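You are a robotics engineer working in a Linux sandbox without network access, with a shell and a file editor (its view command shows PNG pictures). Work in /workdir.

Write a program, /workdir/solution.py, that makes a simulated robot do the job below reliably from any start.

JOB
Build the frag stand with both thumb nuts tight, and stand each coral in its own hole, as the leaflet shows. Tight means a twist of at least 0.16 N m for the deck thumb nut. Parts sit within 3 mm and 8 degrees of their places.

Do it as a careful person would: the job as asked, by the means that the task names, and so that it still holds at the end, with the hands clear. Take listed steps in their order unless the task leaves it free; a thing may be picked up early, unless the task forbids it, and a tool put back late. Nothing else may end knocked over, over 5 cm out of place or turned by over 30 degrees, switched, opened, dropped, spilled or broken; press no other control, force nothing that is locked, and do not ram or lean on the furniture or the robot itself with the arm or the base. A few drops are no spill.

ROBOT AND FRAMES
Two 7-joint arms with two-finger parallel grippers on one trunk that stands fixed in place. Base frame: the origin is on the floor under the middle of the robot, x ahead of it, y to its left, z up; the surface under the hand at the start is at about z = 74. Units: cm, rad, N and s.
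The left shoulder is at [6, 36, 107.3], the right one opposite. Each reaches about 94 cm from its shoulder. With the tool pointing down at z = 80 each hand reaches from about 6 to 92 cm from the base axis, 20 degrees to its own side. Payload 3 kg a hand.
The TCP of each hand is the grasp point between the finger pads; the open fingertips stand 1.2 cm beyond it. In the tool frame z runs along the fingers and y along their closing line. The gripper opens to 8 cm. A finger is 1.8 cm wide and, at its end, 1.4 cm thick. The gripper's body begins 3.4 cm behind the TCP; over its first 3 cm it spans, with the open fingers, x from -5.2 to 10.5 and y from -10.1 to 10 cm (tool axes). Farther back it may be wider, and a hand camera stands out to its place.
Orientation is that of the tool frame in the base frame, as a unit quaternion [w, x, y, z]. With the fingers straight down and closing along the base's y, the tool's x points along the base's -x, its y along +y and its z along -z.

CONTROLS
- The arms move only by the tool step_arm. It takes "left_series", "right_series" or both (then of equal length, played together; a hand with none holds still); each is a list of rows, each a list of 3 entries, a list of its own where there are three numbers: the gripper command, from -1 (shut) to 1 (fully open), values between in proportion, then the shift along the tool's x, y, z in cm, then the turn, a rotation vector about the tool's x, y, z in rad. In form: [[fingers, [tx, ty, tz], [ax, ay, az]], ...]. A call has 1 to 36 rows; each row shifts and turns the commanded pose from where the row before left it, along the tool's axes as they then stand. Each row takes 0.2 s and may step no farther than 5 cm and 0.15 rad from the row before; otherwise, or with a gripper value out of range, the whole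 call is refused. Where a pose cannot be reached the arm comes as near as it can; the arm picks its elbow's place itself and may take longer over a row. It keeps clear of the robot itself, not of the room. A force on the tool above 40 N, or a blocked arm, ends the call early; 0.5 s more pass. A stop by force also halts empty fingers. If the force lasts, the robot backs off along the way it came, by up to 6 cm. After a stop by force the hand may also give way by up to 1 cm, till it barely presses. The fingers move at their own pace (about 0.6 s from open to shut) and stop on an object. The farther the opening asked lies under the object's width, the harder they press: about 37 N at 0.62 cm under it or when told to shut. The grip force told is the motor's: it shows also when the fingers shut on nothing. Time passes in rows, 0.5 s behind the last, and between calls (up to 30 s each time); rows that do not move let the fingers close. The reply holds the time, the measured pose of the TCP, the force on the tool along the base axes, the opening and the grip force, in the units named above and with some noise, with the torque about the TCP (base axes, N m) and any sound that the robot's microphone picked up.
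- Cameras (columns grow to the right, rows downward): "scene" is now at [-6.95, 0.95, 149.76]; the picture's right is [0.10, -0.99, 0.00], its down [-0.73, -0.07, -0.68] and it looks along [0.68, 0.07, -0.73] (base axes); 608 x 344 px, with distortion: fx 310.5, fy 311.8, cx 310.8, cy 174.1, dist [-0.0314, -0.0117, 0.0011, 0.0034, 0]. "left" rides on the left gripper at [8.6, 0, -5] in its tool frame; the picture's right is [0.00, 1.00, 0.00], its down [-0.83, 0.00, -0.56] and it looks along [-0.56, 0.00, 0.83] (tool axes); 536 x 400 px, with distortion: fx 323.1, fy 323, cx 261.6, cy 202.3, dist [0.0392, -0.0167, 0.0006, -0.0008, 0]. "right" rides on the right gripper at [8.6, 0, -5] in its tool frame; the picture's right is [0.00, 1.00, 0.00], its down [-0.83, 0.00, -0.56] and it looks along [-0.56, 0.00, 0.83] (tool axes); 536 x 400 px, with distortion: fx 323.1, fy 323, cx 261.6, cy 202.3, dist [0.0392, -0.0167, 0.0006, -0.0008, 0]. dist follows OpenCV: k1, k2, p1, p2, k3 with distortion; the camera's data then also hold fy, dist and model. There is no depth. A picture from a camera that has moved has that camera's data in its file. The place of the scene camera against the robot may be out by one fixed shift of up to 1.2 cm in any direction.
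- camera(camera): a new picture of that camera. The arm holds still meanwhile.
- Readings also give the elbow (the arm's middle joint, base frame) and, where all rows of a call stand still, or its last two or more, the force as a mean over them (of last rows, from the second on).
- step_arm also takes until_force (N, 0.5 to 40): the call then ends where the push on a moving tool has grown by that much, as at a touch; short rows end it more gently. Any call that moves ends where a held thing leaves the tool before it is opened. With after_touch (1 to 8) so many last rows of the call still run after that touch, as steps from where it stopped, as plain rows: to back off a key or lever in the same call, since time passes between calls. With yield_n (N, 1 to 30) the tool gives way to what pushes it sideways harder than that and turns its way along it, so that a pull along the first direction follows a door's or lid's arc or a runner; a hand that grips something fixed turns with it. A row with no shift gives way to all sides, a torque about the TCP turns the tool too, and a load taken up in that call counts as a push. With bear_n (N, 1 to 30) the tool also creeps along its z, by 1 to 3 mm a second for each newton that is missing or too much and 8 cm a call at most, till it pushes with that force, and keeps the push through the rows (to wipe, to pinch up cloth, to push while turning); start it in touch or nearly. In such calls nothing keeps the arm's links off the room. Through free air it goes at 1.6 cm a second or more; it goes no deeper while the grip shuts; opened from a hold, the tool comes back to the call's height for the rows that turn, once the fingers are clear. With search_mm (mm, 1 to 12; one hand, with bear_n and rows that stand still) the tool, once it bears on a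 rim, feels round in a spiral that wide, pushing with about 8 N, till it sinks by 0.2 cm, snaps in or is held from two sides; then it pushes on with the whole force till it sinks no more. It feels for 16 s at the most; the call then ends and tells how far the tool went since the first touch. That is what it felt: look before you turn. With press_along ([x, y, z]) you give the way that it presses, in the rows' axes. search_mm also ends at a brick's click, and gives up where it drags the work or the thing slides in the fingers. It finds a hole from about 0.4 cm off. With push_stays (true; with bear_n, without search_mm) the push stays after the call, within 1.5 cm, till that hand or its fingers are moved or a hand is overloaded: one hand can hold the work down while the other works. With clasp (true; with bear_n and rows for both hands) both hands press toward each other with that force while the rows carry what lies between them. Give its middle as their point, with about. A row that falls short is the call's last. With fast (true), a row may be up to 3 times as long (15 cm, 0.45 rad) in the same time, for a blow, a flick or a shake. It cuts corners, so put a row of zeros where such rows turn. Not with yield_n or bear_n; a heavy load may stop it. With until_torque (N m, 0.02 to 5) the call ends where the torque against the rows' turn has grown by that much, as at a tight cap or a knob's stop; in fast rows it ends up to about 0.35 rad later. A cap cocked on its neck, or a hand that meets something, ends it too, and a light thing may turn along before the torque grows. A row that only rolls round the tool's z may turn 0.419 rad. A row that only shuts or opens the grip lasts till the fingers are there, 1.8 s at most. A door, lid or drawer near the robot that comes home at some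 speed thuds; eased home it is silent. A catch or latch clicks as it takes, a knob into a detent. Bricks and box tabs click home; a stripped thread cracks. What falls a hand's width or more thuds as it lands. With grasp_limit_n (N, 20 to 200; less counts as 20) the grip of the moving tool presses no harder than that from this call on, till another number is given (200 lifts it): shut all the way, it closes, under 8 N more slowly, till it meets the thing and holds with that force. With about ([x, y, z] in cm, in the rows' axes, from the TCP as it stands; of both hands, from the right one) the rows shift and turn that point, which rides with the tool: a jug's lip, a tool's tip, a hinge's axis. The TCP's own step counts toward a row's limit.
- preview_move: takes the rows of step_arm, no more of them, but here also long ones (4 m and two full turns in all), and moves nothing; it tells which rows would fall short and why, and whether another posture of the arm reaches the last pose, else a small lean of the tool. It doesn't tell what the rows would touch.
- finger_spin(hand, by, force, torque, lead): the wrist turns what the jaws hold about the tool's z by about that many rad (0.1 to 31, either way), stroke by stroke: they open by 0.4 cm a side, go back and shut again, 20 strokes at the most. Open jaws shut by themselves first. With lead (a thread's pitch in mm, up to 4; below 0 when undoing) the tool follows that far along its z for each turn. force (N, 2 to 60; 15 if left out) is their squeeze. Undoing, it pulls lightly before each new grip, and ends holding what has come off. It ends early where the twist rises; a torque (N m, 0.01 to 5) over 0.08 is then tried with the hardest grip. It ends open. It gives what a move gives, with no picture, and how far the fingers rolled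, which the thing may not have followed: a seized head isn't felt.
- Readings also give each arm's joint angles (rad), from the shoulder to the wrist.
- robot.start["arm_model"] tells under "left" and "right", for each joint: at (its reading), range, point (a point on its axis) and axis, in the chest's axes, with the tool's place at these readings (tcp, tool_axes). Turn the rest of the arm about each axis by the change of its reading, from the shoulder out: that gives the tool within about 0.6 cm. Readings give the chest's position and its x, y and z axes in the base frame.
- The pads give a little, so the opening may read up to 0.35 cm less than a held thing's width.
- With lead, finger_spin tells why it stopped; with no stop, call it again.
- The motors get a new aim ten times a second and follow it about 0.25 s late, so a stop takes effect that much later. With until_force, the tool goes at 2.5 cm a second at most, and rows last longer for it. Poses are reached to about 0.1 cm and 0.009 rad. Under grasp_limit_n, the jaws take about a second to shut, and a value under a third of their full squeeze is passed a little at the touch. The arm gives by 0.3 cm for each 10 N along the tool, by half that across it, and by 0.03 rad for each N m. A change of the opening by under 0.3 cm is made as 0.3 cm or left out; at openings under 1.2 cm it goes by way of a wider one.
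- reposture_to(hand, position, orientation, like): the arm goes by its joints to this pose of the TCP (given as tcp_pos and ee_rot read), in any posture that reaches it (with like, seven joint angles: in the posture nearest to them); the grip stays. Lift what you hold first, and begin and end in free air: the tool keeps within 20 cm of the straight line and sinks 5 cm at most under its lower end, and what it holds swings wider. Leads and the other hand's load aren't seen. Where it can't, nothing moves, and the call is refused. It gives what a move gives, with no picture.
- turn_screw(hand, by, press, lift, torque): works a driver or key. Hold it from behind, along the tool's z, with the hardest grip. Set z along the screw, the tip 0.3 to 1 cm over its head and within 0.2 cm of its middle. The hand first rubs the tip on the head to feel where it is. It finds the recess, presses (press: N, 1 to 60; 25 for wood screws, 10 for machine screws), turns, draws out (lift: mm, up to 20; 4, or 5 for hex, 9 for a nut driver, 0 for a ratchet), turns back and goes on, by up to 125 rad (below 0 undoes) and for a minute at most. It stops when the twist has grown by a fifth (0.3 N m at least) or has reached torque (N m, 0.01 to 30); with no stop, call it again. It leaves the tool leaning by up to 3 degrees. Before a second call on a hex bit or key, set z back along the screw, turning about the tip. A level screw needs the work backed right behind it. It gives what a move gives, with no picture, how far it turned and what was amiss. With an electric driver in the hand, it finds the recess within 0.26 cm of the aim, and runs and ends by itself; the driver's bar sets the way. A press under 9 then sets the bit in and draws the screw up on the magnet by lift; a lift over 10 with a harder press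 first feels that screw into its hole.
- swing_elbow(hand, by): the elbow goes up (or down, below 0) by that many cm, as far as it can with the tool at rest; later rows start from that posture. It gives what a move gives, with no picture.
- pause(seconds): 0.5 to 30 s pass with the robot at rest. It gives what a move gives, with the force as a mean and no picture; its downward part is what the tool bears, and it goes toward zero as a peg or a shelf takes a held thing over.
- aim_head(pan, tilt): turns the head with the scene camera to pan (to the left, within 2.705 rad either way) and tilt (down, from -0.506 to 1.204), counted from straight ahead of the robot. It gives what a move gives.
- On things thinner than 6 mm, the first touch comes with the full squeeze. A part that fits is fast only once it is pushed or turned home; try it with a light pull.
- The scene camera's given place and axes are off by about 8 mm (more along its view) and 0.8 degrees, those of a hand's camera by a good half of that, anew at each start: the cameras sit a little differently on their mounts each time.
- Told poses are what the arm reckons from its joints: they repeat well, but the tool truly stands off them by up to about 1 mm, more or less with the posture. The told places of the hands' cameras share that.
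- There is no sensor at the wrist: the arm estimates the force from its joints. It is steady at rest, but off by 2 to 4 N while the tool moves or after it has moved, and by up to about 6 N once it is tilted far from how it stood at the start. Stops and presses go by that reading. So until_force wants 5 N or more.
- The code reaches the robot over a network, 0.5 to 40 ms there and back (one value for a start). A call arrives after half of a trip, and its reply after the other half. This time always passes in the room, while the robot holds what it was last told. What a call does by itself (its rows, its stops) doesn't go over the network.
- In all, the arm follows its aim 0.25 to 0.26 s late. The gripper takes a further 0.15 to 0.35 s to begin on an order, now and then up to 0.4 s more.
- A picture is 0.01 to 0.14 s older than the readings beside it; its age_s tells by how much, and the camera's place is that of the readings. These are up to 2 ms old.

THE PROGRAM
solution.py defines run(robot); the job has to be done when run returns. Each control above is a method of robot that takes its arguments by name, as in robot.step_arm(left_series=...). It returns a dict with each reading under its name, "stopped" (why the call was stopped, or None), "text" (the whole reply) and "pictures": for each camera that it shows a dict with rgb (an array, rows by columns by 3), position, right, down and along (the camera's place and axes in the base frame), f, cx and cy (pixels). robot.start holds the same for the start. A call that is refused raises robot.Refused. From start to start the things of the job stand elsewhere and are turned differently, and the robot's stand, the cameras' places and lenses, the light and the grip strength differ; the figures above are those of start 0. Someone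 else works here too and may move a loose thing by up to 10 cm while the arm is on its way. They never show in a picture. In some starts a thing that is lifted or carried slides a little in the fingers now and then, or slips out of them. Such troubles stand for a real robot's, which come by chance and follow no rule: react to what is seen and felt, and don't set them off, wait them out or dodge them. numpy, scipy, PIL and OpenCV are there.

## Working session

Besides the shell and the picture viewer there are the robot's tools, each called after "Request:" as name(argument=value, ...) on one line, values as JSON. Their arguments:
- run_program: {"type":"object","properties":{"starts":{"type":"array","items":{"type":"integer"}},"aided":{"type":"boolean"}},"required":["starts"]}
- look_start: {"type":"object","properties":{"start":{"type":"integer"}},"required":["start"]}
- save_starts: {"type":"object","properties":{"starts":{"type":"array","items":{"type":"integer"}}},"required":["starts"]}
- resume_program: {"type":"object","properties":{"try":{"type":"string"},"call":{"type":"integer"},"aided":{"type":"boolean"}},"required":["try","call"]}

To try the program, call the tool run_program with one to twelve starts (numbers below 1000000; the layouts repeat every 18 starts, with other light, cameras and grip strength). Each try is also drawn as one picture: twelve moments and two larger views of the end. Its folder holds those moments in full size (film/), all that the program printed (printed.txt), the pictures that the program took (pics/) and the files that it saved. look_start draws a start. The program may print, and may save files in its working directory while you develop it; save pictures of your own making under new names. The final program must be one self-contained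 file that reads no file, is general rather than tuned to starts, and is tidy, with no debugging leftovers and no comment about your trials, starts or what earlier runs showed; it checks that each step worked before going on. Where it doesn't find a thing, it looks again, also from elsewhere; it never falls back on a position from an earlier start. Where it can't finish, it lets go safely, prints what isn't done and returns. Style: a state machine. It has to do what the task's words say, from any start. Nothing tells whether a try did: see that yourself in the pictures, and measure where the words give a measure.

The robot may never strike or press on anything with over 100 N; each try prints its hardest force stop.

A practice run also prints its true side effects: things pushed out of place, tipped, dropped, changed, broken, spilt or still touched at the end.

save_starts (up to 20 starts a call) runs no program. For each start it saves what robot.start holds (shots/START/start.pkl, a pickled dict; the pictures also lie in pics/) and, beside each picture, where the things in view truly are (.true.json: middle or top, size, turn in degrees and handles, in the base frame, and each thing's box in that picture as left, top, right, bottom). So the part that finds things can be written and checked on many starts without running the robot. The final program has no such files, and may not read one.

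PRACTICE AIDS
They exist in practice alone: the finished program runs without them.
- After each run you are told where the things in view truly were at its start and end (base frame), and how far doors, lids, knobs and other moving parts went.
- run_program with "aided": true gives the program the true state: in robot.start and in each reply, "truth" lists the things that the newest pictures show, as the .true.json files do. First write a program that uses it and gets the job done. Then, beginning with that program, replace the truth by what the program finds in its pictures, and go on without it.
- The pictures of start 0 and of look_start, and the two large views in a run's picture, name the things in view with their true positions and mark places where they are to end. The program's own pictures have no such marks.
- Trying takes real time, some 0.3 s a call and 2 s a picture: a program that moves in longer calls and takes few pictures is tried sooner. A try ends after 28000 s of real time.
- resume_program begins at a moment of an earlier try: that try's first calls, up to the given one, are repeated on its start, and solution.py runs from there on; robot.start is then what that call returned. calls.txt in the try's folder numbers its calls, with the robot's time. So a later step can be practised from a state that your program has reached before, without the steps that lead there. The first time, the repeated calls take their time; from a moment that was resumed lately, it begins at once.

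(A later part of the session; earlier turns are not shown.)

View /workdir/tmp/a.png

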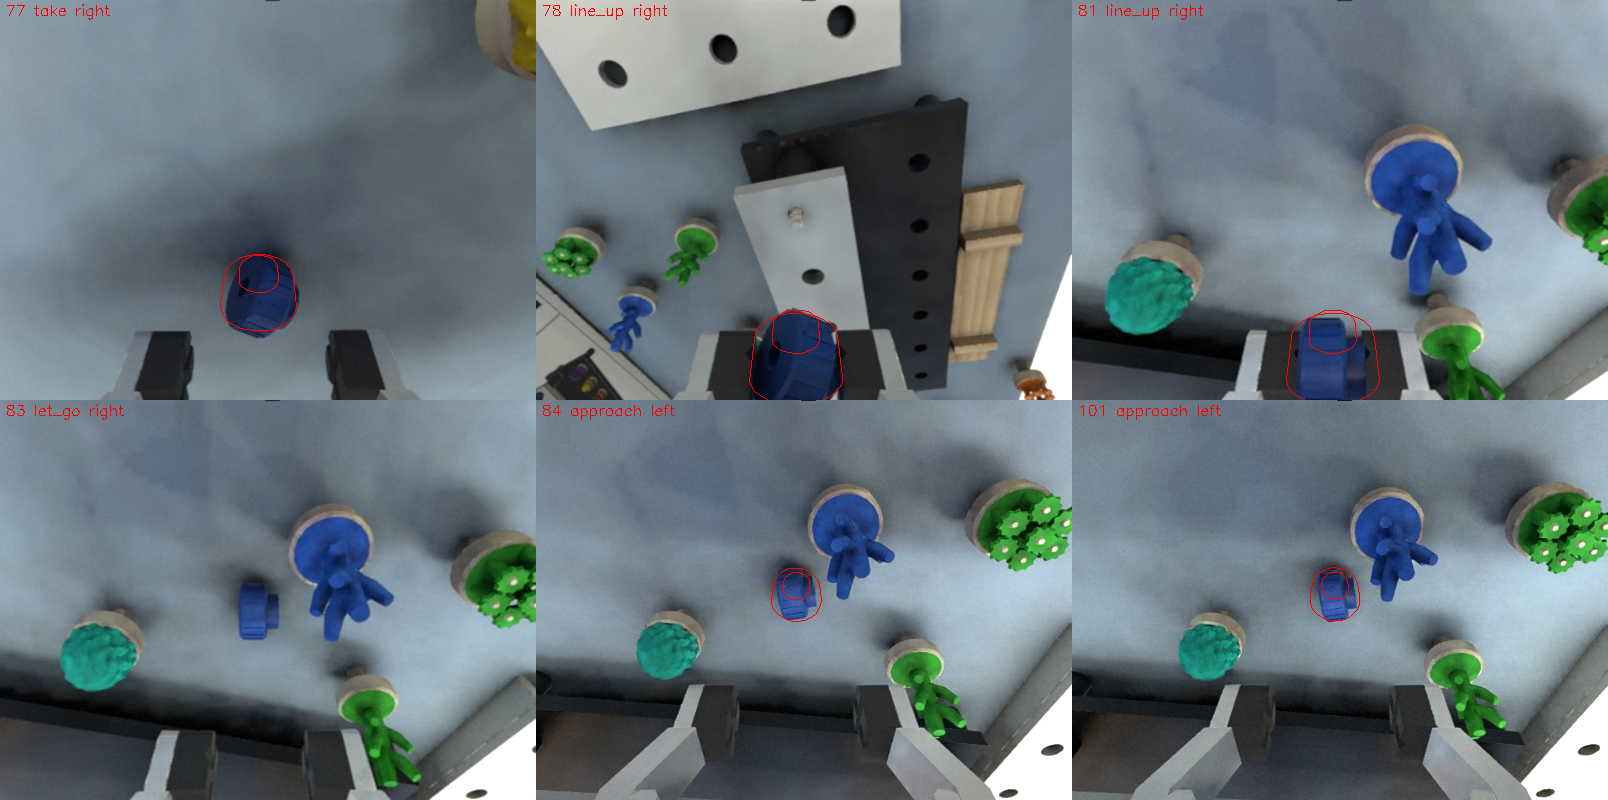

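```bash
cd /workdir && wc -l dev/p*.py && cat dev/p1_base.py dev/p2_view.py
```

```text
   124 dev/p1_base.py
   259 dev/p2_view.py
   125 dev/p3_plates.py
    60 dev/p3z_scenery.py
   233 dev/p4_parts.py
    97 dev/p4z_outline.py
   231 dev/p5_arm.py
   506 dev/p6_plan.py
   489 dev/p7_job.py
  2124 total
"""Build the frag stand and stand each coral in its hole.

The hand cameras survey the table and are calibrated on the holes of the white plates.  Each part
is found by fitting its shape to the pictures, taken with a grip that a collision model allows,
and felt into its place.  A state machine runs the steps in the leaflet's order and checks each.
Lengths are in cm, angles in rad.
"""
import collections
import itertools
import math
from dataclasses import dataclass, replace

import cv2
import numpy as np
from scipy import ndimage, optimize, spatial
from scipy.spatial.transform import Rotation

# ---------------------------------------------------------------- the kit

TABLE = 74.0
HANDS = ("left", "right")
UP = np.array([0.0, 0.0, 1.0])

BASE_TOP, BASE_THICK, BASE_HALF = 77.0, 0.8, (15.0, 6.2)
STUDS, STUD_TOP, STUD_RADIUS = ((-13.5, 3.3), (13.5, 3.3)), 82.7, 0.3
BASE_HOLES = tuple((u, -3.7) for u in (-12.0, -7.2, -2.4, 2.4, 7.2, 12.0))
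DECK_REST_TOP, DECK_TOP, DECK_THICK, DECK_HALF = 76.6, 81.8, 0.8, (15.0, 2.5)
DECK_HOLES = tuple((u, 0.0) for u in (-9.2, -4.6, 0.0, 4.6, 9.2))
DECK_EYES = ((-13.5, 0.0), (13.5, 0.0))
REST_HALF = (14.0, 2.0)
STEM = 1.6
RACK_TOP, RACK_HALF = 76.4, (9.0, 6.0)
RACK_HOLES = tuple((u, v) for u in (-5.8, 0.0, 5.8) for v in (-3.0, 3.0))
LEAFLET_HALF, LEAFLET_DEPTH, LEAFLET_TOP = 21.0, 14.3, 101.0


# ---------------------------------------------------------------- geometry

def unit(v):
    return v / np.maximum(np.linalg.norm(v, axis=-1, keepdims=True), 1e-9)


def turn(vector):
    """Rotation matrix of a rotation vector."""
    return Rotation.from_rotvec(vector).as_matrix()


def turn_vector(matrix):
    return Rotation.from_matrix(matrix).as_rotvec()


def heading(angle):
    return np.array([math.cos(angle), math.sin(angle), 0.0])


def wrap(angle):
    return (angle + math.pi) % math.tau - math.pi


def pointing_down(yaw, pitch=0.0):
    """Tool axes with the fingers down; a positive pitch lowers the camera's side."""
    return turn(UP * yaw) @ turn([0.0, -pitch, 0.0]) @ np.diag([-1.0, 1.0, -1.0])


def across(axis):
    """Two unit vectors square to an axis and to each other."""
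    x, y, z = axis
    sign = math.copysign(1.0, z)
    a = -1.0 / (sign + z)
    return (np.array([1.0 + sign * x * x * a, sign * x * y * a, -sign * x]),
            np.array([x * y * a, sign + y * y * a, -y]))


def ring(count):
    angles = np.arange(count) * math.tau / count
    return np.c_[np.cos(angles), np.sin(angles), np.zeros(count)]


def box_corners(low, high):
    return np.array(list(itertools.product(*zip(low, high))), float)


@dataclass(eq=False)
class Plate:
    """A level thing: the place of its middle, its turn and the height of its top."""
    x: float
    y: float
    yaw: float
    top: float

    @property
    def axes(self):
        return turn(UP * self.yaw)

    def follow(self, other):
        self.x, self.y, self.yaw = other.x, other.y, other.yaw

    def at(self, u, v, z=None):
        return self.points([[u, v, self.top if z is None else z]])[0]

    def points(self, local):
        """Base-frame places of points given as (along, across, height over the floor)."""
        return np.asarray(local, float) @ self.axes.T + [self.x, self.y, 0.0]

    def local(self, points):
        return (np.asarray(points, float) - [self.x, self.y, 0.0]) @ self.axes

    def box(self, half, low, high):
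        return self.points(box_corners((-half[0], -half[1], low), (half[0], half[1], high)))


# A finger in slices: half its width, its thickness, and from where to where along the tool.
FINGER = ((0.9, 1.33, -0.6, 1.2), (0.95, 1.7, -1.1, -0.6), (1.0, 2.1, -1.6, -1.1), (1.05, 2.6, -3.4, -1.6))


def finger_boxes(opening):
    """Both fingers as boxes (low corner, high corner) in the tool frame."""
    boxes = []
    for half_x, thick, z0, z1 in FINGER:
        boxes.append(((-half_x, opening / 2, z0), (half_x, opening / 2 + thick, z1)))
        boxes.append(((-half_x, -opening / 2 - thick, z0), (half_x, -opening / 2, z1)))
    return boxes


# ---------------------------------------------------------------- pictures

TABLE_COLOUR = np.array([0.44, 0.50, 0.55], np.float32)


class View:
    """A hand camera's picture, with the colours balanced on the table."""

    def __init__(self, picture, hand, mount, tcp, tool, opening):
        self.hand, self.mount = hand, mount
        self.tcp, self.tool, self.opening = tcp, tool, opening
        self.told_place = np.array(picture["position"], float)
        told = np.array([picture[k] for k in ("right", "down", "along")], float).T
        self.told_axes = Rotation.from_matrix(told).as_matrix()
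        self.lens = np.array([[picture["f"], 0.0, picture["cx"]],
                              [0.0, picture.get("fy", picture["f"]), picture["cy"]], [0.0, 0.0, 1.0]])
        self.dist = np.array(picture.get("dist", [0.0] * 5), float)
        self.raw = np.asarray(picture["rgb"])
        self.gain = np.ones(3, np.float32)
        self.maps = {}
        self.correct()
        self.clear = self.free

    @property
    def rgb(self):
        return self.raw * self.gain

    def correct(self, margin=6):
        """Apply the mount's calibration and mask the fingers."""
        self.place = self.told_place + self.told_axes @ self.mount[:3]
        self.axes = self.told_axes @ turn(self.mount[3:])
        fingers = [box_corners(*box) @ self.tool.T + self.tcp for box in finger_boxes(self.opening)]
        self.free = ~self.cover(fingers, margin)

    def balance(self, solids, fallback):
        """Scale the colours so that the bare table looks the same in every picture."""
        self.maps = {}
        rows, cols = np.mgrid[2:self.raw.shape[0]:5, 2:self.raw.shape[1]:5].reshape(2, -1)
        x, y, _ = self.on_level(np.c_[cols, rows], TABLE).T
        bare = (self.free & ~self.cover(solids, 5))[rows, cols] & (x > 40) & (x < 95) & (abs(y) < 60)
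        colours = self.raw[rows[bare], cols[bare]].astype(np.float32) + 1
        colours = colours[colours.max(axis=1) < 243]
        if len(colours) < 250:
            self.gain = fallback
            return
        blueness = colours[:, 2] / colours[:, 0]
        low, high = np.percentile(blueness, (45, 90))
        self.gain = TABLE_COLOUR / np.median(colours[(blueness >= low) & (blueness <= high)], axis=0)

    def project(self, points):
        """Pixels of points; points behind the camera land far outside the picture."""
        local = (points - self.place) @ self.axes
        depth = np.maximum(local[..., 2], 0.05)
        x, y = local[..., 0] / depth, local[..., 1] / depth
        r2 = np.minimum(x * x + y * y, 1.5)
        k1, k2, p1, p2, k3 = self.dist
        radial = 1 + r2 * (k1 + r2 * (k2 + r2 * k3))
        near = r2 < 1.5
        xd = x * radial + near * (2 * p1 * x * y + p2 * (r2 + 2 * x * x))
        yd = y * radial + near * (p1 * (r2 + 2 * y * y) + 2 * p2 * x * y)
        return np.stack([xd * self.lens[0, 0] + self.lens[0, 2], yd * self.lens[1, 1] + self.lens[1, 2]], -1)

    def normalised(self, pixels):
        return cv2.undistortPoints(np.asarray(pixels, float).reshape(-1, 1, 2), self.lens, self.dist)[:, 0]

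    def on_level(self, pixels, z):
        """Where the rays through pixels meet a level plane."""
        flat = self.normalised(pixels)
        rays = np.c_[flat, np.ones(len(flat))] @ self.axes.T
        return self.place + rays * ((z - self.place[2]) / np.minimum(rays[:, 2:], -1e-3))

    def cover(self, solids, margin=0):
        """Mask of the pixels that convex solids, each given by its corners, take up."""
        mask = np.zeros(self.raw.shape[:2], np.uint8)
        for corners in solids:
            depth = (corners - self.place) @ self.axes[:, 2]
            front, behind = depth > 1.0, depth <= 1.0
            if not front.any():
                continue
            share = (depth[front, None] - 1.0) / (depth[front, None] - depth[behind])
            cuts = corners[front, None] + share[..., None] * (corners[behind] - corners[front, None])
            pixels = self.project(np.r_[corners[front], cuts.reshape(-1, 3)])
            cv2.fillConvexPoly(mask, cv2.convexHull(np.round(pixels).astype(np.int32)), 1)
        if margin:
            mask = cv2.dilate(mask, np.ones((2 * margin + 1,) * 2, np.uint8))
        return mask > 0

    def sample(self, image, points, usable=None):
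        """Values of an image at points (a two-dimensional array of them), and where they count."""
        pixels = self.project(points).astype(np.float32)
        values = cv2.remap(image, pixels, None, cv2.INTER_LINEAR, borderMode=cv2.BORDER_REPLICATE)
        mask = (self.free if usable is None else usable).astype(np.uint8)
        return values, cv2.remap(mask, pixels, None, cv2.INTER_NEAREST) > 0

    def scale(self, points, directions):
        """Pixels per cm for small steps from points along directions."""
        return np.linalg.norm(self.project(points + 0.1 * directions) - self.project(points), axis=-1) * 10

    def edges(self, image, points, normals, reach, usable=None):
        """Offset along each normal to the steepest rise of an image, and how clear that rise is."""
        steps = np.linspace(-1.3 * reach, 1.3 * reach, 53)
        values, seen = self.sample(image, points[:, None] + steps[:, None] * normals[:, None], usable)
        rise = ndimage.gaussian_filter1d(values, 2.0, axis=1, order=1, mode="nearest")
        rows, best = np.arange(len(points)), 6 + rise[:, 6:-6].argmax(axis=1)
        before, peak, after = (rise[rows, best + k] for k in (-1, 0, 1))
        shift = np.clip((before - after) / np.minimum(2 * (before - 2 * peak + after), -1e-9), -0.5, 0.5)
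        contrast = (values[rows, best + 5] - values[rows, best - 5]) / (values[rows, best] + 0.08)
        clear = seen[:, 10:-10].all(axis=1) & (peak >= before) & (peak >= after)
        return steps[best] + shift * (steps[1] - steps[0]), np.clip(contrast / 0.15, 0, 1) * clear


def robust_solve(rows, targets, weights, scale, damping):
    """Weighted linear least squares that lets outliers go; also gives the final weights."""
    used = weights
    for spread in (4 * scale, 2 * scale, scale, scale, scale):
        solution = np.linalg.solve(rows.T @ (rows * used[:, None]) + np.diag(damping), rows.T @ (used * targets))
        used = weights / (1 + ((rows @ solution - targets) / spread) ** 2) ** 2
    return solution, used


CELL = 0.4
GRID = np.stack(np.meshgrid(np.arange(26.0, 112.0, CELL), np.arange(-74.0, 74.0, CELL), [0.0], indexing="ij"), -1)[:, :, 0]


def top_down(views, images, z):
    """The mean of several pictures' maps, laid on the grid at a height."""
    total, count = np.zeros((2, *GRID.shape[:2]), np.float32)
    for view, image in zip(views, images):
        values, seen = view.sample(image, GRID + UP * z)
        total += values * seen
        count += seen
    return total / (count + 0.7)


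def best_match(layers, yaws, reach, x_range):
    """Score, place and turn at which patterns, functions of (along, across), suit their maps best."""
    span = np.arange(-int(reach / CELL), int(reach / CELL) + 1) * CELL
    dx, dy = np.meshgrid(span, span, indexing="ij")
    allowed = (GRID[..., 0] > x_range[0]) & (GRID[..., 0] < x_range[1]) & (abs(GRID[..., 1]) < 42)
    best = (-np.inf, 0.0, 0.0, 0.0)
    for yaw in yaws:
        c, s = math.cos(yaw), math.sin(yaw)
        score = np.where(allowed, 0.0, -9.0)
        for image, pattern in layers:
            kernel = pattern(c * dx + s * dy, c * dy - s * dx).astype(np.float32)
            score += cv2.filter2D(image, -1, kernel / abs(kernel).sum(), borderType=cv2.BORDER_REPLICATE)
        i, j = np.unravel_index(score.argmax(), score.shape)
        best = max(best, (score[i, j], *GRID[i, j, :2], yaw))
    return best


# ---------------------------------------------------------------- white plates and calibration

def fit_hole(view, brightness, centre, radius):
    """Centre and radius of the dark round hole near a point, or None."""
    spokes, centre = ring(32), centre.copy()
    for reach in (0.3, 0.2):
        offsets, weights = view.edges(brightness, centre + radius * spokes, spokes, reach)
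        if weights.sum() < 26:
            return None
        step, used = robust_solve(np.c_[spokes[:, :2], np.ones(32)], offsets, weights, 0.05, [1e-3] * 3)
        centre[:2] += step[:2]
        radius += step[2]
    return (centre, radius) if used.sum() > 20 and 0.25 < radius < 0.85 else None


def find_holes(view, level=RACK_TOP):
    """Holes in the white plates that a picture shows, as points at the plates' height."""
    red = np.ascontiguousarray(view.rgb[..., 0])
    around = cv2.morphologyEx(cv2.GaussianBlur(red, (0, 0), 1), cv2.MORPH_CLOSE, np.ones((41, 41), np.uint8))
    dark = (red < 0.7 * around) & (around > TABLE_COLOUR[0]) & view.free
    _, _, stats, middles = cv2.connectedComponentsWithStats(dark.astype(np.uint8))
    holes = []
    for area, pixel in zip(stats[1:, cv2.CC_STAT_AREA], middles[1:]):
        centre, right, below = view.on_level(pixel + np.array([[0, 0], [1, 0], [0, 1]]), level)
        radius = math.sqrt(area * abs(np.cross(right - centre, below - centre)[2]) / math.pi)
        hole = fit_hole(view, red, centre, radius) if area > 12 and 0.2 < radius < 0.9 else None
        if hole:
            holes.append(hole[0])
    return holes


def match_holes(holes, pattern, pitch, top):
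    """The plate whose pattern explains most holes, and how many of its own holes were met."""
    local = np.c_[pattern, np.full(len(pattern), top)]
    best = (0.0, 0, None)
    for a, b in itertools.permutations(holes, 2):
        if abs(np.linalg.norm(b - a) - 2 * pitch) < 0.6 and (b - a)[0] >= 0:
            yaw = math.atan2(b[1] - a[1], b[0] - a[0])
            offsets = local[:, :2] @ turn(UP * yaw)[:2, :2].T
            middles = (a + b)[:2] / 2 - offsets
            gaps = np.linalg.norm((middles[:, None] + offsets)[:, :, None] - holes[:, :2], axis=-1).min(axis=2)
            scores = np.clip(1.5 - gaps, 0, 1).sum(axis=1)
            k = scores.argmax()
            if scores[k] > best[0]:
                best = (scores[k], int((gaps[k] < 1.0).sum()), Plate(*middles[k], yaw, top))
    return best[2], best[1]


def merge_holes(holes):
    """One place for each hole, out of the sightings in several pictures."""
    groups = []
    for hole in holes:
        group = next((g for g in groups if np.linalg.norm(np.mean(g, axis=0) - hole) < 1.5), None)
        if group is None:
            groups.append([hole])
        else:
            group.append(hole)
    return np.array([np.mean(g, axis=0) for g in groups]).reshape(-1, 3)


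def find_white_plates(views, calibrate=False):
    """The deck on its rest and the racks; can fit the cameras' mounts to their holes on the way."""
    sightings = [(view, hole) for view in views for hole in find_holes(view)]
    holes = merge_holes([hole for _, hole in sightings])
    plates, matches = [], []
    for pattern, pitch, top, least in ((DECK_HOLES + DECK_EYES, 4.6, DECK_REST_TOP, 6),
                                       (RACK_HOLES, 5.8, RACK_TOP, 5), (RACK_HOLES, 5.8, RACK_TOP, 5)):
        plate, met = match_holes(holes, pattern, pitch, top)
        if met < least:
            continue
        for u, v in pattern:
            holes = holes[np.linalg.norm(holes - plate.at(u, v), axis=1) > 1.5]
            matches += [(len(plates), u, v, view, view.normalised(view.project(hole))[0])
                        for view, hole in sightings if np.linalg.norm(hole - plate.at(u, v)) < 1.6]
        plates.append(plate)
    if calibrate and matches:
        adjust_bundle(views, plates, matches)
    decks = [p for p in plates if p.top == DECK_REST_TOP]
    return (decks[0] if decks else None), [p for p in plates if p.top == RACK_TOP]


def adjust_bundle(views, plates, matches):
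    """Refine the plates' places and both cameras' mounts together."""
    index, u, v, seen_by, seen = zip(*matches)
    index, u, v, seen = map(np.array, (index, u, v, seen))
    side = np.array([HANDS.index(view.hand) for view in seen_by])
    places = np.array([view.told_place for view in seen_by])
    axes = np.array([view.told_axes for view in seen_by])
    tops = np.array([plate.top for plate in plates])[index]
    spread = np.tile([0.5] * 3 + [0.008] * 3, 2)

    def errors(values):
        mounts = values[:12].reshape(2, 6)
        x, y, yaw = values[12:].reshape(-1, 3)[index].T
        points = np.c_[x + u * np.cos(yaw) - v * np.sin(yaw), y + u * np.sin(yaw) + v * np.cos(yaw), tops]
        local = np.einsum("ni,nij->nj", points - places, axes) - mounts[side, :3]
        local = np.einsum("ni,nij->nj", local, turn(mounts[:, 3:])[side])
        return np.r_[((local[:, :2] / local[:, 2:] - seen) / 0.0015).ravel(), values[:12] / spread]

    start = np.r_[np.zeros(12), np.ravel([(p.x, p.y, p.yaw) for p in plates])]
    values = optimize.least_squares(errors, start, loss="soft_l1", f_scale=1.5, x_scale="jac").x
    for plate, (x, y, yaw) in zip(plates, values[12:].reshape(-1, 3)):
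        plate.x, plate.y, plate.yaw = x, y, yaw
    for view in views:
        view.mount[:] = values[:12].reshape(2, 6)[HANDS.index(view.hand)]
        view.correct()
```

```bash
cd /workdir && cat dev/p7_job.py
```

```text
# ---------------------------------------------------------------- finding everything

def both_sides(*poses):
    return [(pose_at(x, y, z, yaw, pitch), pose_at(x, -y, z, -yaw, pitch)) for x, y, z, yaw, pitch in poses]


# Each tour is a list of poses for the left and the right hand; later tours look from elsewhere.
TOURS = (
    both_sides((44, 40, 108, 0, -0.3), (42, 17, 103, -0.4, -0.2), (56, 22, 102, -1.2, -0.1),
               (73, 22, 104, -1.0, -0.2), (70, 46, 112, 0.25, -0.25), (56, 30, 103, 1.1, -0.1))
    + [(pose_at(66, 4, 106, 0, -0.35), pose_at(52, -48, 108, -0.5, -0.3)),
       (pose_at(52, 48, 108, 0.5, -0.3), pose_at(50, -2, 106, 0, -0.35))],
    both_sides((36, 46, 100, 0, -0.2), (36, 20, 98, -0.7, -0.3), (50, 20, 98, -1.5, 0.0), (66, 21, 104, -1.5, -0.3),
               (76, 34, 106, -0.5, -0.5), (64, 48, 100, 1.3, -0.2), (48, 48, 100, 1.5, -0.2)),
    both_sides((40, 30, 118, 0, -0.5), (50, 24, 116, -0.5, -0.7), (66, 36, 116, 0, -0.7), (56, 50, 116, 0.9, -0.6)))
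PARKED = dict(zip(HANDS, both_sides((38, 50, 108, 0, 0))[0]))


def find_deck(views, base):
    """The deck, on its spacers or wherever it has come to lie, or None."""
    sources = [(view, deck_marks, view.free) for view in views]
    if track(mounted_deck(base), sources, (0.25,))[1] > 0.3:
        return mounted_deck(base)
    fits = []
    for top in (DECK_REST_TOP, TABLE + DECK_THICK, BASE_TOP + DECK_THICK, 79.5):
        holes = merge_holes([hole for view in views for hole in find_holes(view, top)])
        deck, met = match_holes(holes, DECK_HOLES + DECK_EYES, 4.6, top)
        if met >= 5:
            fits.append(track(deck, sources))
    return max(fits, key=lambda fit: fit[1])[0] if fits else None


def find_scenery(views, known):
    """The large things, or None; what is known from earlier is looked for where it was."""
    if known:
        racks = [track(rack, [(view, rack_marks, view.free) for view in views], (0.5, 0.25, 0.25)) for rack in known.racks]
        racks = [rack for rack, share in racks if share > 0.15]
        deck, racks, rest = None, racks if len(racks) == 2 else find_white_plates(views)[1], known.rest
    else:
        deck, racks = find_white_plates(views, calibrate=True)
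        rest = deck and replace(deck, top=deck.top - DECK_THICK)
    base = find_base(views)
    deck = base and (deck or find_deck(views, base))
    if not deck:
        return None
    scenery = Scenery(base, deck, racks, None, rest)
    scenery.leaflet = find_leaflet(views, scenery.solids())
    return scenery


def stands_at(views, body, scenery):
    """Whether the pictures show a part standing where it should."""
    seen, score = refine(nearest_views(views, body.middle, 5), body, scenery)
    return score > 0.55 and np.linalg.norm(seen.foot - body.foot) < 0.45


def find_world(views, scenery, done, ghosts):
    """The world as the pictures show it; `ghosts` are bodies that a close look did not bear out."""
    world = World(scenery, {}, {part for part in done if part.kind not in CORALS})
    if scenery.mounted:
        world.done |= set(PARTS[:PARTS.index(DECK) + 1])
        world.done |= {part for part in PARTS if part.kind in CORALS
                       and stands_at(views, world.home(part).body(part), scenery)}
    for colour in (*HUES, "black"):
        parts = [part for part in PARTS if part.colour == colour and part not in world.done]
        others = [body for body in world.bodies() + ghosts if colour in (body.colour, "black")]
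        fits = find_bodies(views, colour, [part.kind for part in parts], scenery, others) if parts else []
        for kind in {part.kind for part in parts}:
            alike = [part for part in parts if part.kind == kind]
            bodies = [fit[0] for fit in fits if fit and fit[0].kind == kind]
            pairings = (list(zip(order, bodies)) for order in itertools.permutations(alike))
            world.loose.update(min(pairings, key=lambda pairs: sum(
                body.gap(scenery.base.at(part.u, part.v)) for part, body in pairs)))
    return world


# ---------------------------------------------------------------- the job

MOST_TROUBLES = 24
TIGHT, FREE_TURN, STROKE = 0.25, 5.3 * math.tau, 5.2


class Job:
    """The state machine: each state is a method that does one step and returns the next state."""

    def __init__(self, robot):
        self.robot = robot
        self.arms = [Arm(robot, hand) for hand in HANDS]
        self.world = None
        self.surveyed = False
        self.errand = None
        self.held = False
        self.shunned, self.settled, self.ghosts = collections.defaultdict(list), set(), []
        self.turned = collections.defaultdict(float)

    def run(self):
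        state, troubles = self.survey, 0
        while state:
            try:
                state = state()
            except (Trouble, self.robot.Refused) as trouble:
                print(f"{state.__name__}: {trouble}")
                troubles += 1
                state = self.recover if troubles < MOST_TROUBLES else self.finish if troubles < MOST_TROUBLES + 2 else None
        missing = [str(part) for part in PARTS if not self.world or part not in self.world.done]
        print("Not done: " + ", ".join(missing) if missing else "The stand is built and every coral stands in its hole.")

    # ------------------------------------------------------------ helpers

    def load(self, arm):
        """The boxes, in the tool frame, of what a hand holds."""
        return self.errand.grip.boxes(self.errand.part) if self.held and self.errand.arm is arm else []

    def travel(self, arm, goal, opening=None):
        """Go by a free way to a pose."""
        opening = arm.opening if opening is None else opening
        load = self.load(arm)
        arm.parked = False
        arm.move(*self.world.room().way(arm, goal, arm.width if load else max(opening, arm.width), load), opening=opening)

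    def park(self, arm):
        if not arm.parked:
            self.travel(arm, PARKED[arm.hand])
            arm.parked = True

    def other(self, arm):
        return self.arms[1 - self.arms.index(arm)]

    def look(self, arm):
        """A picture from a hand, with the small parts and the hand's load marked."""
        things = [body.skin() for body in self.world.bodies()]
        if self.load(arm):
            part, grip = self.errand.part, self.errand.grip
            things.append(arm.pose.carry(box_corners(*grip.boxes(part)[0])) if part is DECK else grip.body(part, arm.pose).skin())
        view = arm.look(self.world.scenery.solids() + things)
        view.clear = view.free & ~view.cover(things, 4)
        return view

    def follow(self, plate, view, least=0.15):
        """Bring the place of the stand, a rack or the loose deck up to date from a picture."""
        scenery = self.world.scenery
        if plate is scenery.base:
            deck = [scenery.deck.box(DECK_HALF, DECK_TOP - DECK_THICK, DECK_TOP)] if scenery.mounted else []
            sources = [(view, base_marks, view.clear & ~view.cover(deck, 4))]
            sources += [(view, lambda view, base, fine: deck_marks(view, mounted_deck(base), fine), view.clear)] * len(deck)
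        else:
            sources = [(view, deck_marks if plate is scenery.deck else rack_marks, view.clear)]
        seen, share = max((track(plate, sources, reaches) for reaches in ((0.4, 0.25, 0.25), (1.2, 0.55, 0.25, 0.25))),
                          key=lambda fit: fit[1])
        if share < least:
            raise Trouble("a plate is not where it was")
        plate.follow(seen)
        if scenery.mounted:
            scenery.deck.follow(mounted_deck(scenery.base))

    def check_hold(self):
        arm, grip = self.errand.arm, self.errand.grip
        if abs(arm.width - grip.width) > 0.35:
            raise Trouble(f"the {arm.hand} hand does not hold the {self.errand.part} as it should")

    def height(self):
        """How far the held part is above its seat."""
        return self.errand.arm.pose.carry(self.errand.grip.foot)[2] - self.errand.seat.level

    def tour(self, poses):
        views = []
        for pair in poses:
            move_together(self.arms, [[pose] for pose in pair])
            views += [arm.look(self.world.scenery.solids() if self.world else []) for arm in self.arms]
        return views

    def calibrate(self, views, scenery):
        """Add close pictures of the racks, and fit the cameras' mounts again."""
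        self.world = World(scenery, {}, set())
        for rack in scenery.racks:
            arm = self.arms[int(rack.y < 0)]
            for yaw in (-0.9, 0.9):
                pose = pose_at(rack.x, rack.y, 87.0, yaw)
                pose = pose.moved(-1.5 * heading(yaw))
                if self.world.room().reaches(arm, [pose])[0] and self.world.room().clearance([pose], 8.0)[0] > 2:
                    self.park(self.other(arm))
                    self.travel(arm, pose)
                    views.append(arm.look(scenery.solids()))
        self.world = None

    # ------------------------------------------------------------ states

    def survey(self):
        """Look over the whole table; look again from elsewhere as long as something is missing."""
        views, known = [], self.world
        for poses in TOURS:
            for arm in self.arms:
                arm.opening = 8.0
                if self.world:
                    self.park(arm)
                arm.parked = False
            views += self.tour(poses)
            scenery = find_scenery(views, known and known.scenery)
            if scenery and not self.world:
                self.calibrate(views, scenery)
                scenery = find_scenery(views, None)
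            if scenery:
                for view in views:
                    view.balance(scenery.solids(), view.gain)
                self.world = find_world(views, scenery, known.done if known else set(), self.ghosts)
                if all(part in self.world.loose or part in self.world.done or part is DECK for part in PARTS):
                    self.settled = {part for part in self.settled if known and part in known.loose and part in self.world.loose
                                    and np.linalg.norm(known.loose[part].middle - self.world.loose[part].middle) < 0.7}
                    self.surveyed = True
                    return self.choose
                self.ghosts = []
        print("survey: not everything can be found")
        return self.finish

    def choose(self):
        """Plan the next errand; when none is left, look everything over once more."""
        self.errand = None
        if len(self.world.done) == len(PARTS):
            return self.finish if self.surveyed else self.survey
        self.errand = self.world.next_errand(self.arms, self.shunned, self.settled)
        if not self.errand:
            raise Trouble("no way to go on was found")
        self.surveyed = False
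        return self.approach

    def sight_part(self, views):
        """Fit the errand's part anew in close pictures, and aim the grip at it; gives how far it is off."""
        errand, world = self.errand, self.world
        if errand.part is DECK:
            self.follow(world.scenery.deck, views[-1])
            body, closing = world.body(DECK), world.scenery.deck.axes[:, 1]
            closing = closing * np.sign(closing @ errand.pick.pose.axes[:, 1])
        else:
            (body, score), closing = refine(views, errand.body, world.scenery), errand.pick.pose.axes[:, 1]
            if score < 0.6:
                self.ghosts += [errand.body] if score < 0.3 else []
                raise Trouble(f"the {errand.part} is not where it was")
            world.loose[errand.part] = body
        shift = np.linalg.norm(body.spine() - errand.body.spine(), axis=1).max()
        errand.body, errand.pick.pose = body, errand.grip.pose(body, closing)
        return shift

    def approach(self):
        """Go over the part and look at it closely."""
        errand, arm = self.errand, self.errand.arm
        self.park(self.other(arm))
        self.travel(arm, errand.pick.pose.raised(HOVER), errand.pick.opening)
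        errand.views = [self.look(arm)]
        return self.take if self.sight_part(errand.views) < 0.7 else self.choose

    def take(self):
        """Come down round the part, shut the fingers and lift it."""
        errand, arm, world = self.errand, self.errand.arm, self.world
        arm.move(errand.pick.pose.raised(2.2), step=2.0)
        errand.views.append(self.look(arm))
        if self.sight_part(errand.views) > 0.7:
            arm.move(arm.aim.raised(HOVER - 2.2))
            return self.choose
        arm.move(errand.pick.pose.raised(1.5))
        arm.trim(errand.pick.pose.raised(1.5))
        arm.feel(arm.aim.raised(-1.5), 8.0, 0.4)
        if np.linalg.norm(arm.pose.place - errand.pick.pose.place) > 0.3:
            raise Trouble(f"the {arm.hand} hand met something beside the {errand.part}")
        arm.trim(errand.pick.pose, 0.09)
        errand.grip = errand.grip.as_taken(errand.body, arm.pose)
        arm.grip(0.0)
        self.check_hold()
        way_out = world.way_out(errand.body)
        world.loose.pop(errand.part, None)
        if errand.part is DECK:
            world.scenery.deck = None
        if errand.part.kind == "nut" and errand.body.gap(world.home(errand.part).body(errand.part).foot) < 0.6:
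            errand.seat = world.home(errand.part)
            return self.tighten
        self.held = True
        if way_out.any():
            arm.feel(arm.aim.moved(way_out + UP * 0.2), 10.0, 0.4)
        arm.feel(arm.aim.raised(2.0), 12.0, 0.5)
        arm.move(arm.aim.raised(HOVER - 2.0), step=2.5)
        self.check_hold()
        return self.pass_on if errand.meeting else self.carry

    def pass_on(self):
        """Present the part to the other hand, which takes it by its upper end."""
        errand, giver = self.errand, self.errand.arm
        taker, part = self.other(giver), errand.part
        first, second, grip = errand.meeting
        self.travel(giver, first)
        self.check_hold()
        backs = [second.moved(-back * second.axes[:, 2]) for back in (2 * HOVER, HOVER)]
        self.travel(taker, backs[0], grip.width + 2.5)
        taker.move(backs[1], step=2.5)
        self.sight_load([self.look(giver), self.look(taker)])
        body = errand.grip.body(part, giver.pose)
        pose = grip.pose(body, second.axes[:, 1])
        near = pose.moved(-1.5 * pose.axes[:, 2])
        taker.move(near, step=1.5)
        taker.trim(near)
        taker.feel(pose, 8.0, 0.4)
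        taker.trim(pose, 0.09)
        grip = grip.as_taken(body, taker.pose)
        taker.grip(0.0)
        if abs(taker.width - grip.width) > 0.35:
            taker.move(backs[0], step=2.0, opening=grip.width + 2.5)
            raise Trouble(f"the {taker.hand} hand did not get the {part}")
        self.errand = Errand(part, body, taker, grip, None, None, 0.0)
        giver.grip(errand.grip.width + 1.5)
        giver.move(giver.aim.moved(-HOVER * giver.aim.axes[:, 2]), step=2.0)
        self.park(giver)
        self.check_hold()
        self.errand.seat = next((seat for seat in self.world.good_seats(self.arms, part)
                                 if self.world.puts(taker, part, grip, seat)), None)
        if not self.errand.seat:
            raise Trouble(f"there is no spare place for the {part}")
        return self.carry

    def sight_load(self, views):
        """See how the part sits in the hand by now."""
        errand, pose = self.errand, self.errand.arm.pose
        body, share = sight_held(views, errand.grip.body(errand.part, pose), pose.place, pose.axes)
        if share > 0.25:
            errand.grip = errand.grip.as_seen(body, pose)
        return share

    def carry(self):
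        """Take the part over its seat."""
        errand, arm = self.errand, self.errand.arm
        puts = self.world.puts(arm, errand.part, errand.grip, errand.seat)
        if not puts:
            raise Trouble(f"there is no room to set down the {errand.part}")
        errand.put = min(puts, key=lambda put: put.cost + 0.08 * abs(arm.chain.roll_of(put.pose) - arm.roll))
        errand.tries = 0
        self.travel(arm, errand.put.pose.raised(errand.seat.entry - errand.seat.level + 5.0))
        self.check_hold()
        return self.line_up

    def line_up(self):
        """Look at the seat and the held part, and bring the part just over the seat."""
        errand, arm, seat = self.errand, self.errand.arm, self.errand.seat
        for height in (2.2,) if errand.tries else (5.0, 2.2):
            arm.move(errand.put.pose.raised(seat.entry - seat.level + height), step=1.5)
            view = self.look(arm)
            self.check_hold()
            closing = errand.put.pose.axes[:, 1]
            if seat.plate:
                self.follow(seat.plate, view)
            if errand.part is DECK:
                closing = seat.plate.axes[:, 1] * np.sign(seat.plate.axes[:, 1] @ closing)
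            self.sight_load([view])
            errand.put.pose = errand.grip.pose(seat.body(errand.part), closing)
        start = errand.put.pose.raised(seat.entry - seat.level + 0.6)
        arm.move(start, step=0.8)
        arm.trim(start, 0.06)
        errand.tries += 1
        return self.start_nut if errand.part.kind == "nut" and seat.final else self.set_down

    def set_down(self):
        """Lower the part until it bears; on a rim, feel round for the way in."""
        errand, arm, seat = self.errand, self.errand.arm, self.errand.seat
        depth = seat.entry - seat.level
        arm.lower(depth + 1.3, lambda: self.height() < depth + 0.2)
        self.check_hold()
        for force in (6, 9):
            if self.height() > 0.6 and (force == 6 or self.height() < depth - 0.4):
                search = {"search_mm": 4} if self.height() > depth - 0.4 else {"yield_n": 3}
                arm.play([arm.row()] * 4, exact=False, bear_n=force, press_along=list(-arm.pose.axes[2]), **search)
                self.check_hold()
        if self.height() < 0.6:
            return self.let_go
        return self.back_off

    def back_off(self):
        """The part has not gone in: lift it and try again."""
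        errand, arm, seat = self.errand, self.errand.arm, self.errand.seat
        arm.feel(arm.aim.raised(seat.entry - seat.level - self.height() + 1.0), 12.0, 0.5)
        if errand.tries >= 3:
            raise Trouble(f"the {errand.part} does not go into its place")
        return self.line_up

    def start_nut(self):
        """Touch the stud with the nut, at and round the aim, until it sinks onto the thread."""
        arm, start, touches = self.errand.arm, self.errand.arm.aim, []
        offsets = [np.zeros(3), *(0.2 * ring(5)), *(0.38 * ring(7))]
        while offsets and len(touches) < 16:
            offset = offsets.pop(0)
            if touches:
                arm.move(arm.aim.raised(start.place[2] - arm.aim.place[2]), start.moved(offset), step=0.5)
                arm.trim(start.moved(offset))
            arm.lower(1.7, lambda: self.height() < 0.6)
            self.check_hold()
            touches.append((self.height(), *offset))
            if self.height() < max(0.12, max(touches)[0] - 0.2):
                self.held = False
                return self.tighten
            if min(touches)[0] < self.height() - 0.2 and min(touches)[1:] != tuple(offset):
                offsets.insert(0, np.array(min(touches)[1:]))
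        return self.back_off

    def tighten(self):
        """Run the nut down in long strokes, then turn it until it stands firm against the twist."""
        errand, arm, nut = self.errand, self.errand.arm, self.errand.part
        sweep = [Pose(arm.pose.place, turn(UP * angle) @ arm.pose.axes) for angle in np.arange(0, math.tau, 0.2)]
        stroke = STROKE if self.world.room(site=arm.pose.place - UP * 2).clearance(sweep, 3.2).min() > 0.4 else 1.2
        stops = 0
        while self.turned[nut] < FREE_TURN - 0.5 and stops < 2:
            roll = arm.roll
            arm.grip(0.0)
            self.check_hold()
            free = arm.screw(min(stroke, arm.chain.roll_left(roll) - 0.25, FREE_TURN - self.turned[nut]), 0.1 / math.tau)
            self.turned[nut] += abs(arm.roll - roll) + 0.01
            stops = 0 if free else stops + 1
            arm.grip(3.2)
            back = stroke if self.turned[nut] < FREE_TURN - 0.5 else stroke / 2
            arm.screw(-min(back, STROKE + 0.25 - arm.chain.roll_left(arm.roll)), 0.0)
        for _ in range(14):
            if arm.pose.place[2] < NUT_TIGHT + 1.55:
                arm.move(arm.aim.raised(NUT_TIGHT + 1.7 - arm.pose.place[2]))
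            reply = self.robot.finger_spin(hand=arm.hand, by=6.0, lead=1.0, torque=TIGHT)
            arm.settle(reply, exact=False)
            arm.opening = arm.width
            if "twist" in arm.stopped and abs(reply["fingers rolled"]) < 0.2:
                return self.let_go
        raise Trouble("a nut does not come tight")

    def let_go(self):
        """Open the fingers, rise, and see that the part stands where it should."""
        errand, arm, world = self.errand, self.errand.arm, self.world
        part, seat = errand.part, errand.seat
        if self.held:
            arm.grip(errand.put.opening)
            self.held = False
        arm.feel(arm.aim.raised(2.5), 10.0, 0.5)
        arm.move(arm.aim.raised(HOVER - 2.5), step=2.5)
        if seat.final:
            world.done.add(part)
        elif part is not DECK:
            world.loose[part] = seat.body(part)
        if part is DECK:
            world.scenery.deck = mounted_deck(seat.plate) if seat.final else replace(seat.plate, top=DECK_REST_TOP)
        view = self.look(arm)
        if seat.plate and part is not DECK or seat.final:
            self.follow(seat.plate, view)
        if part.kind in CORALS and seat.final and not stands_at([view], world.body(part), world.scenery):
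            world.done.remove(part)
            raise Trouble(f"the {part} does not stand in its hole")
        self.settled.discard(part)
        if not seat.final and seat.axis[2] > 0.99:
            self.settled.add(part)
        return self.choose

    def recover(self):
        """Get clear, put down what is held, and look over the table anew."""
        errand = self.errand
        if errand:
            arm = errand.arm
            self.shunned[errand.part].append((arm.hand, errand.grip.lean))
            self.held = self.held and arm.width > 0.5
            if not self.held and arm.opening < 0.5:
                arm.grip(max(arm.width + 0.9, 3.0))
            if arm.pose.place[2] < 89:
                arm.aim = arm.pose
                arm.feel(arm.aim.raised(min(HOVER, 90 - arm.pose.place[2])), 12.0, 0.5)
            if self.held:
                errand.grip.width = arm.width
                self.park(self.other(arm))
                seats = self.world.spare_seats(errand.part) if errand.seat is None or errand.seat.final else []
                seats += self.world.spare_seats(errand.part, unit(arm.pose.axes @ errand.grip.axis + [1e-3, 0, 0]))
                errand.seat = next((seat for seat in seats if self.world.puts(arm, errand.part, errand.grip, seat)), None)
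                if errand.seat:
                    return self.carry
        self.errand = None
        return self.survey

    def finish(self):
        """Let go of anything held, and take the hands clear."""
        if self.held:
            arm = self.errand.arm
            arm.lower(arm.pose.place[2] - TABLE, lambda: True)
            arm.grip(arm.width + 1.0)
            self.held = False
            arm.move(arm.aim.raised(HOVER))
        for arm in self.arms:
            if self.world:
                self.park(arm)
        return None


def run(robot):
    Job(robot).run()
```

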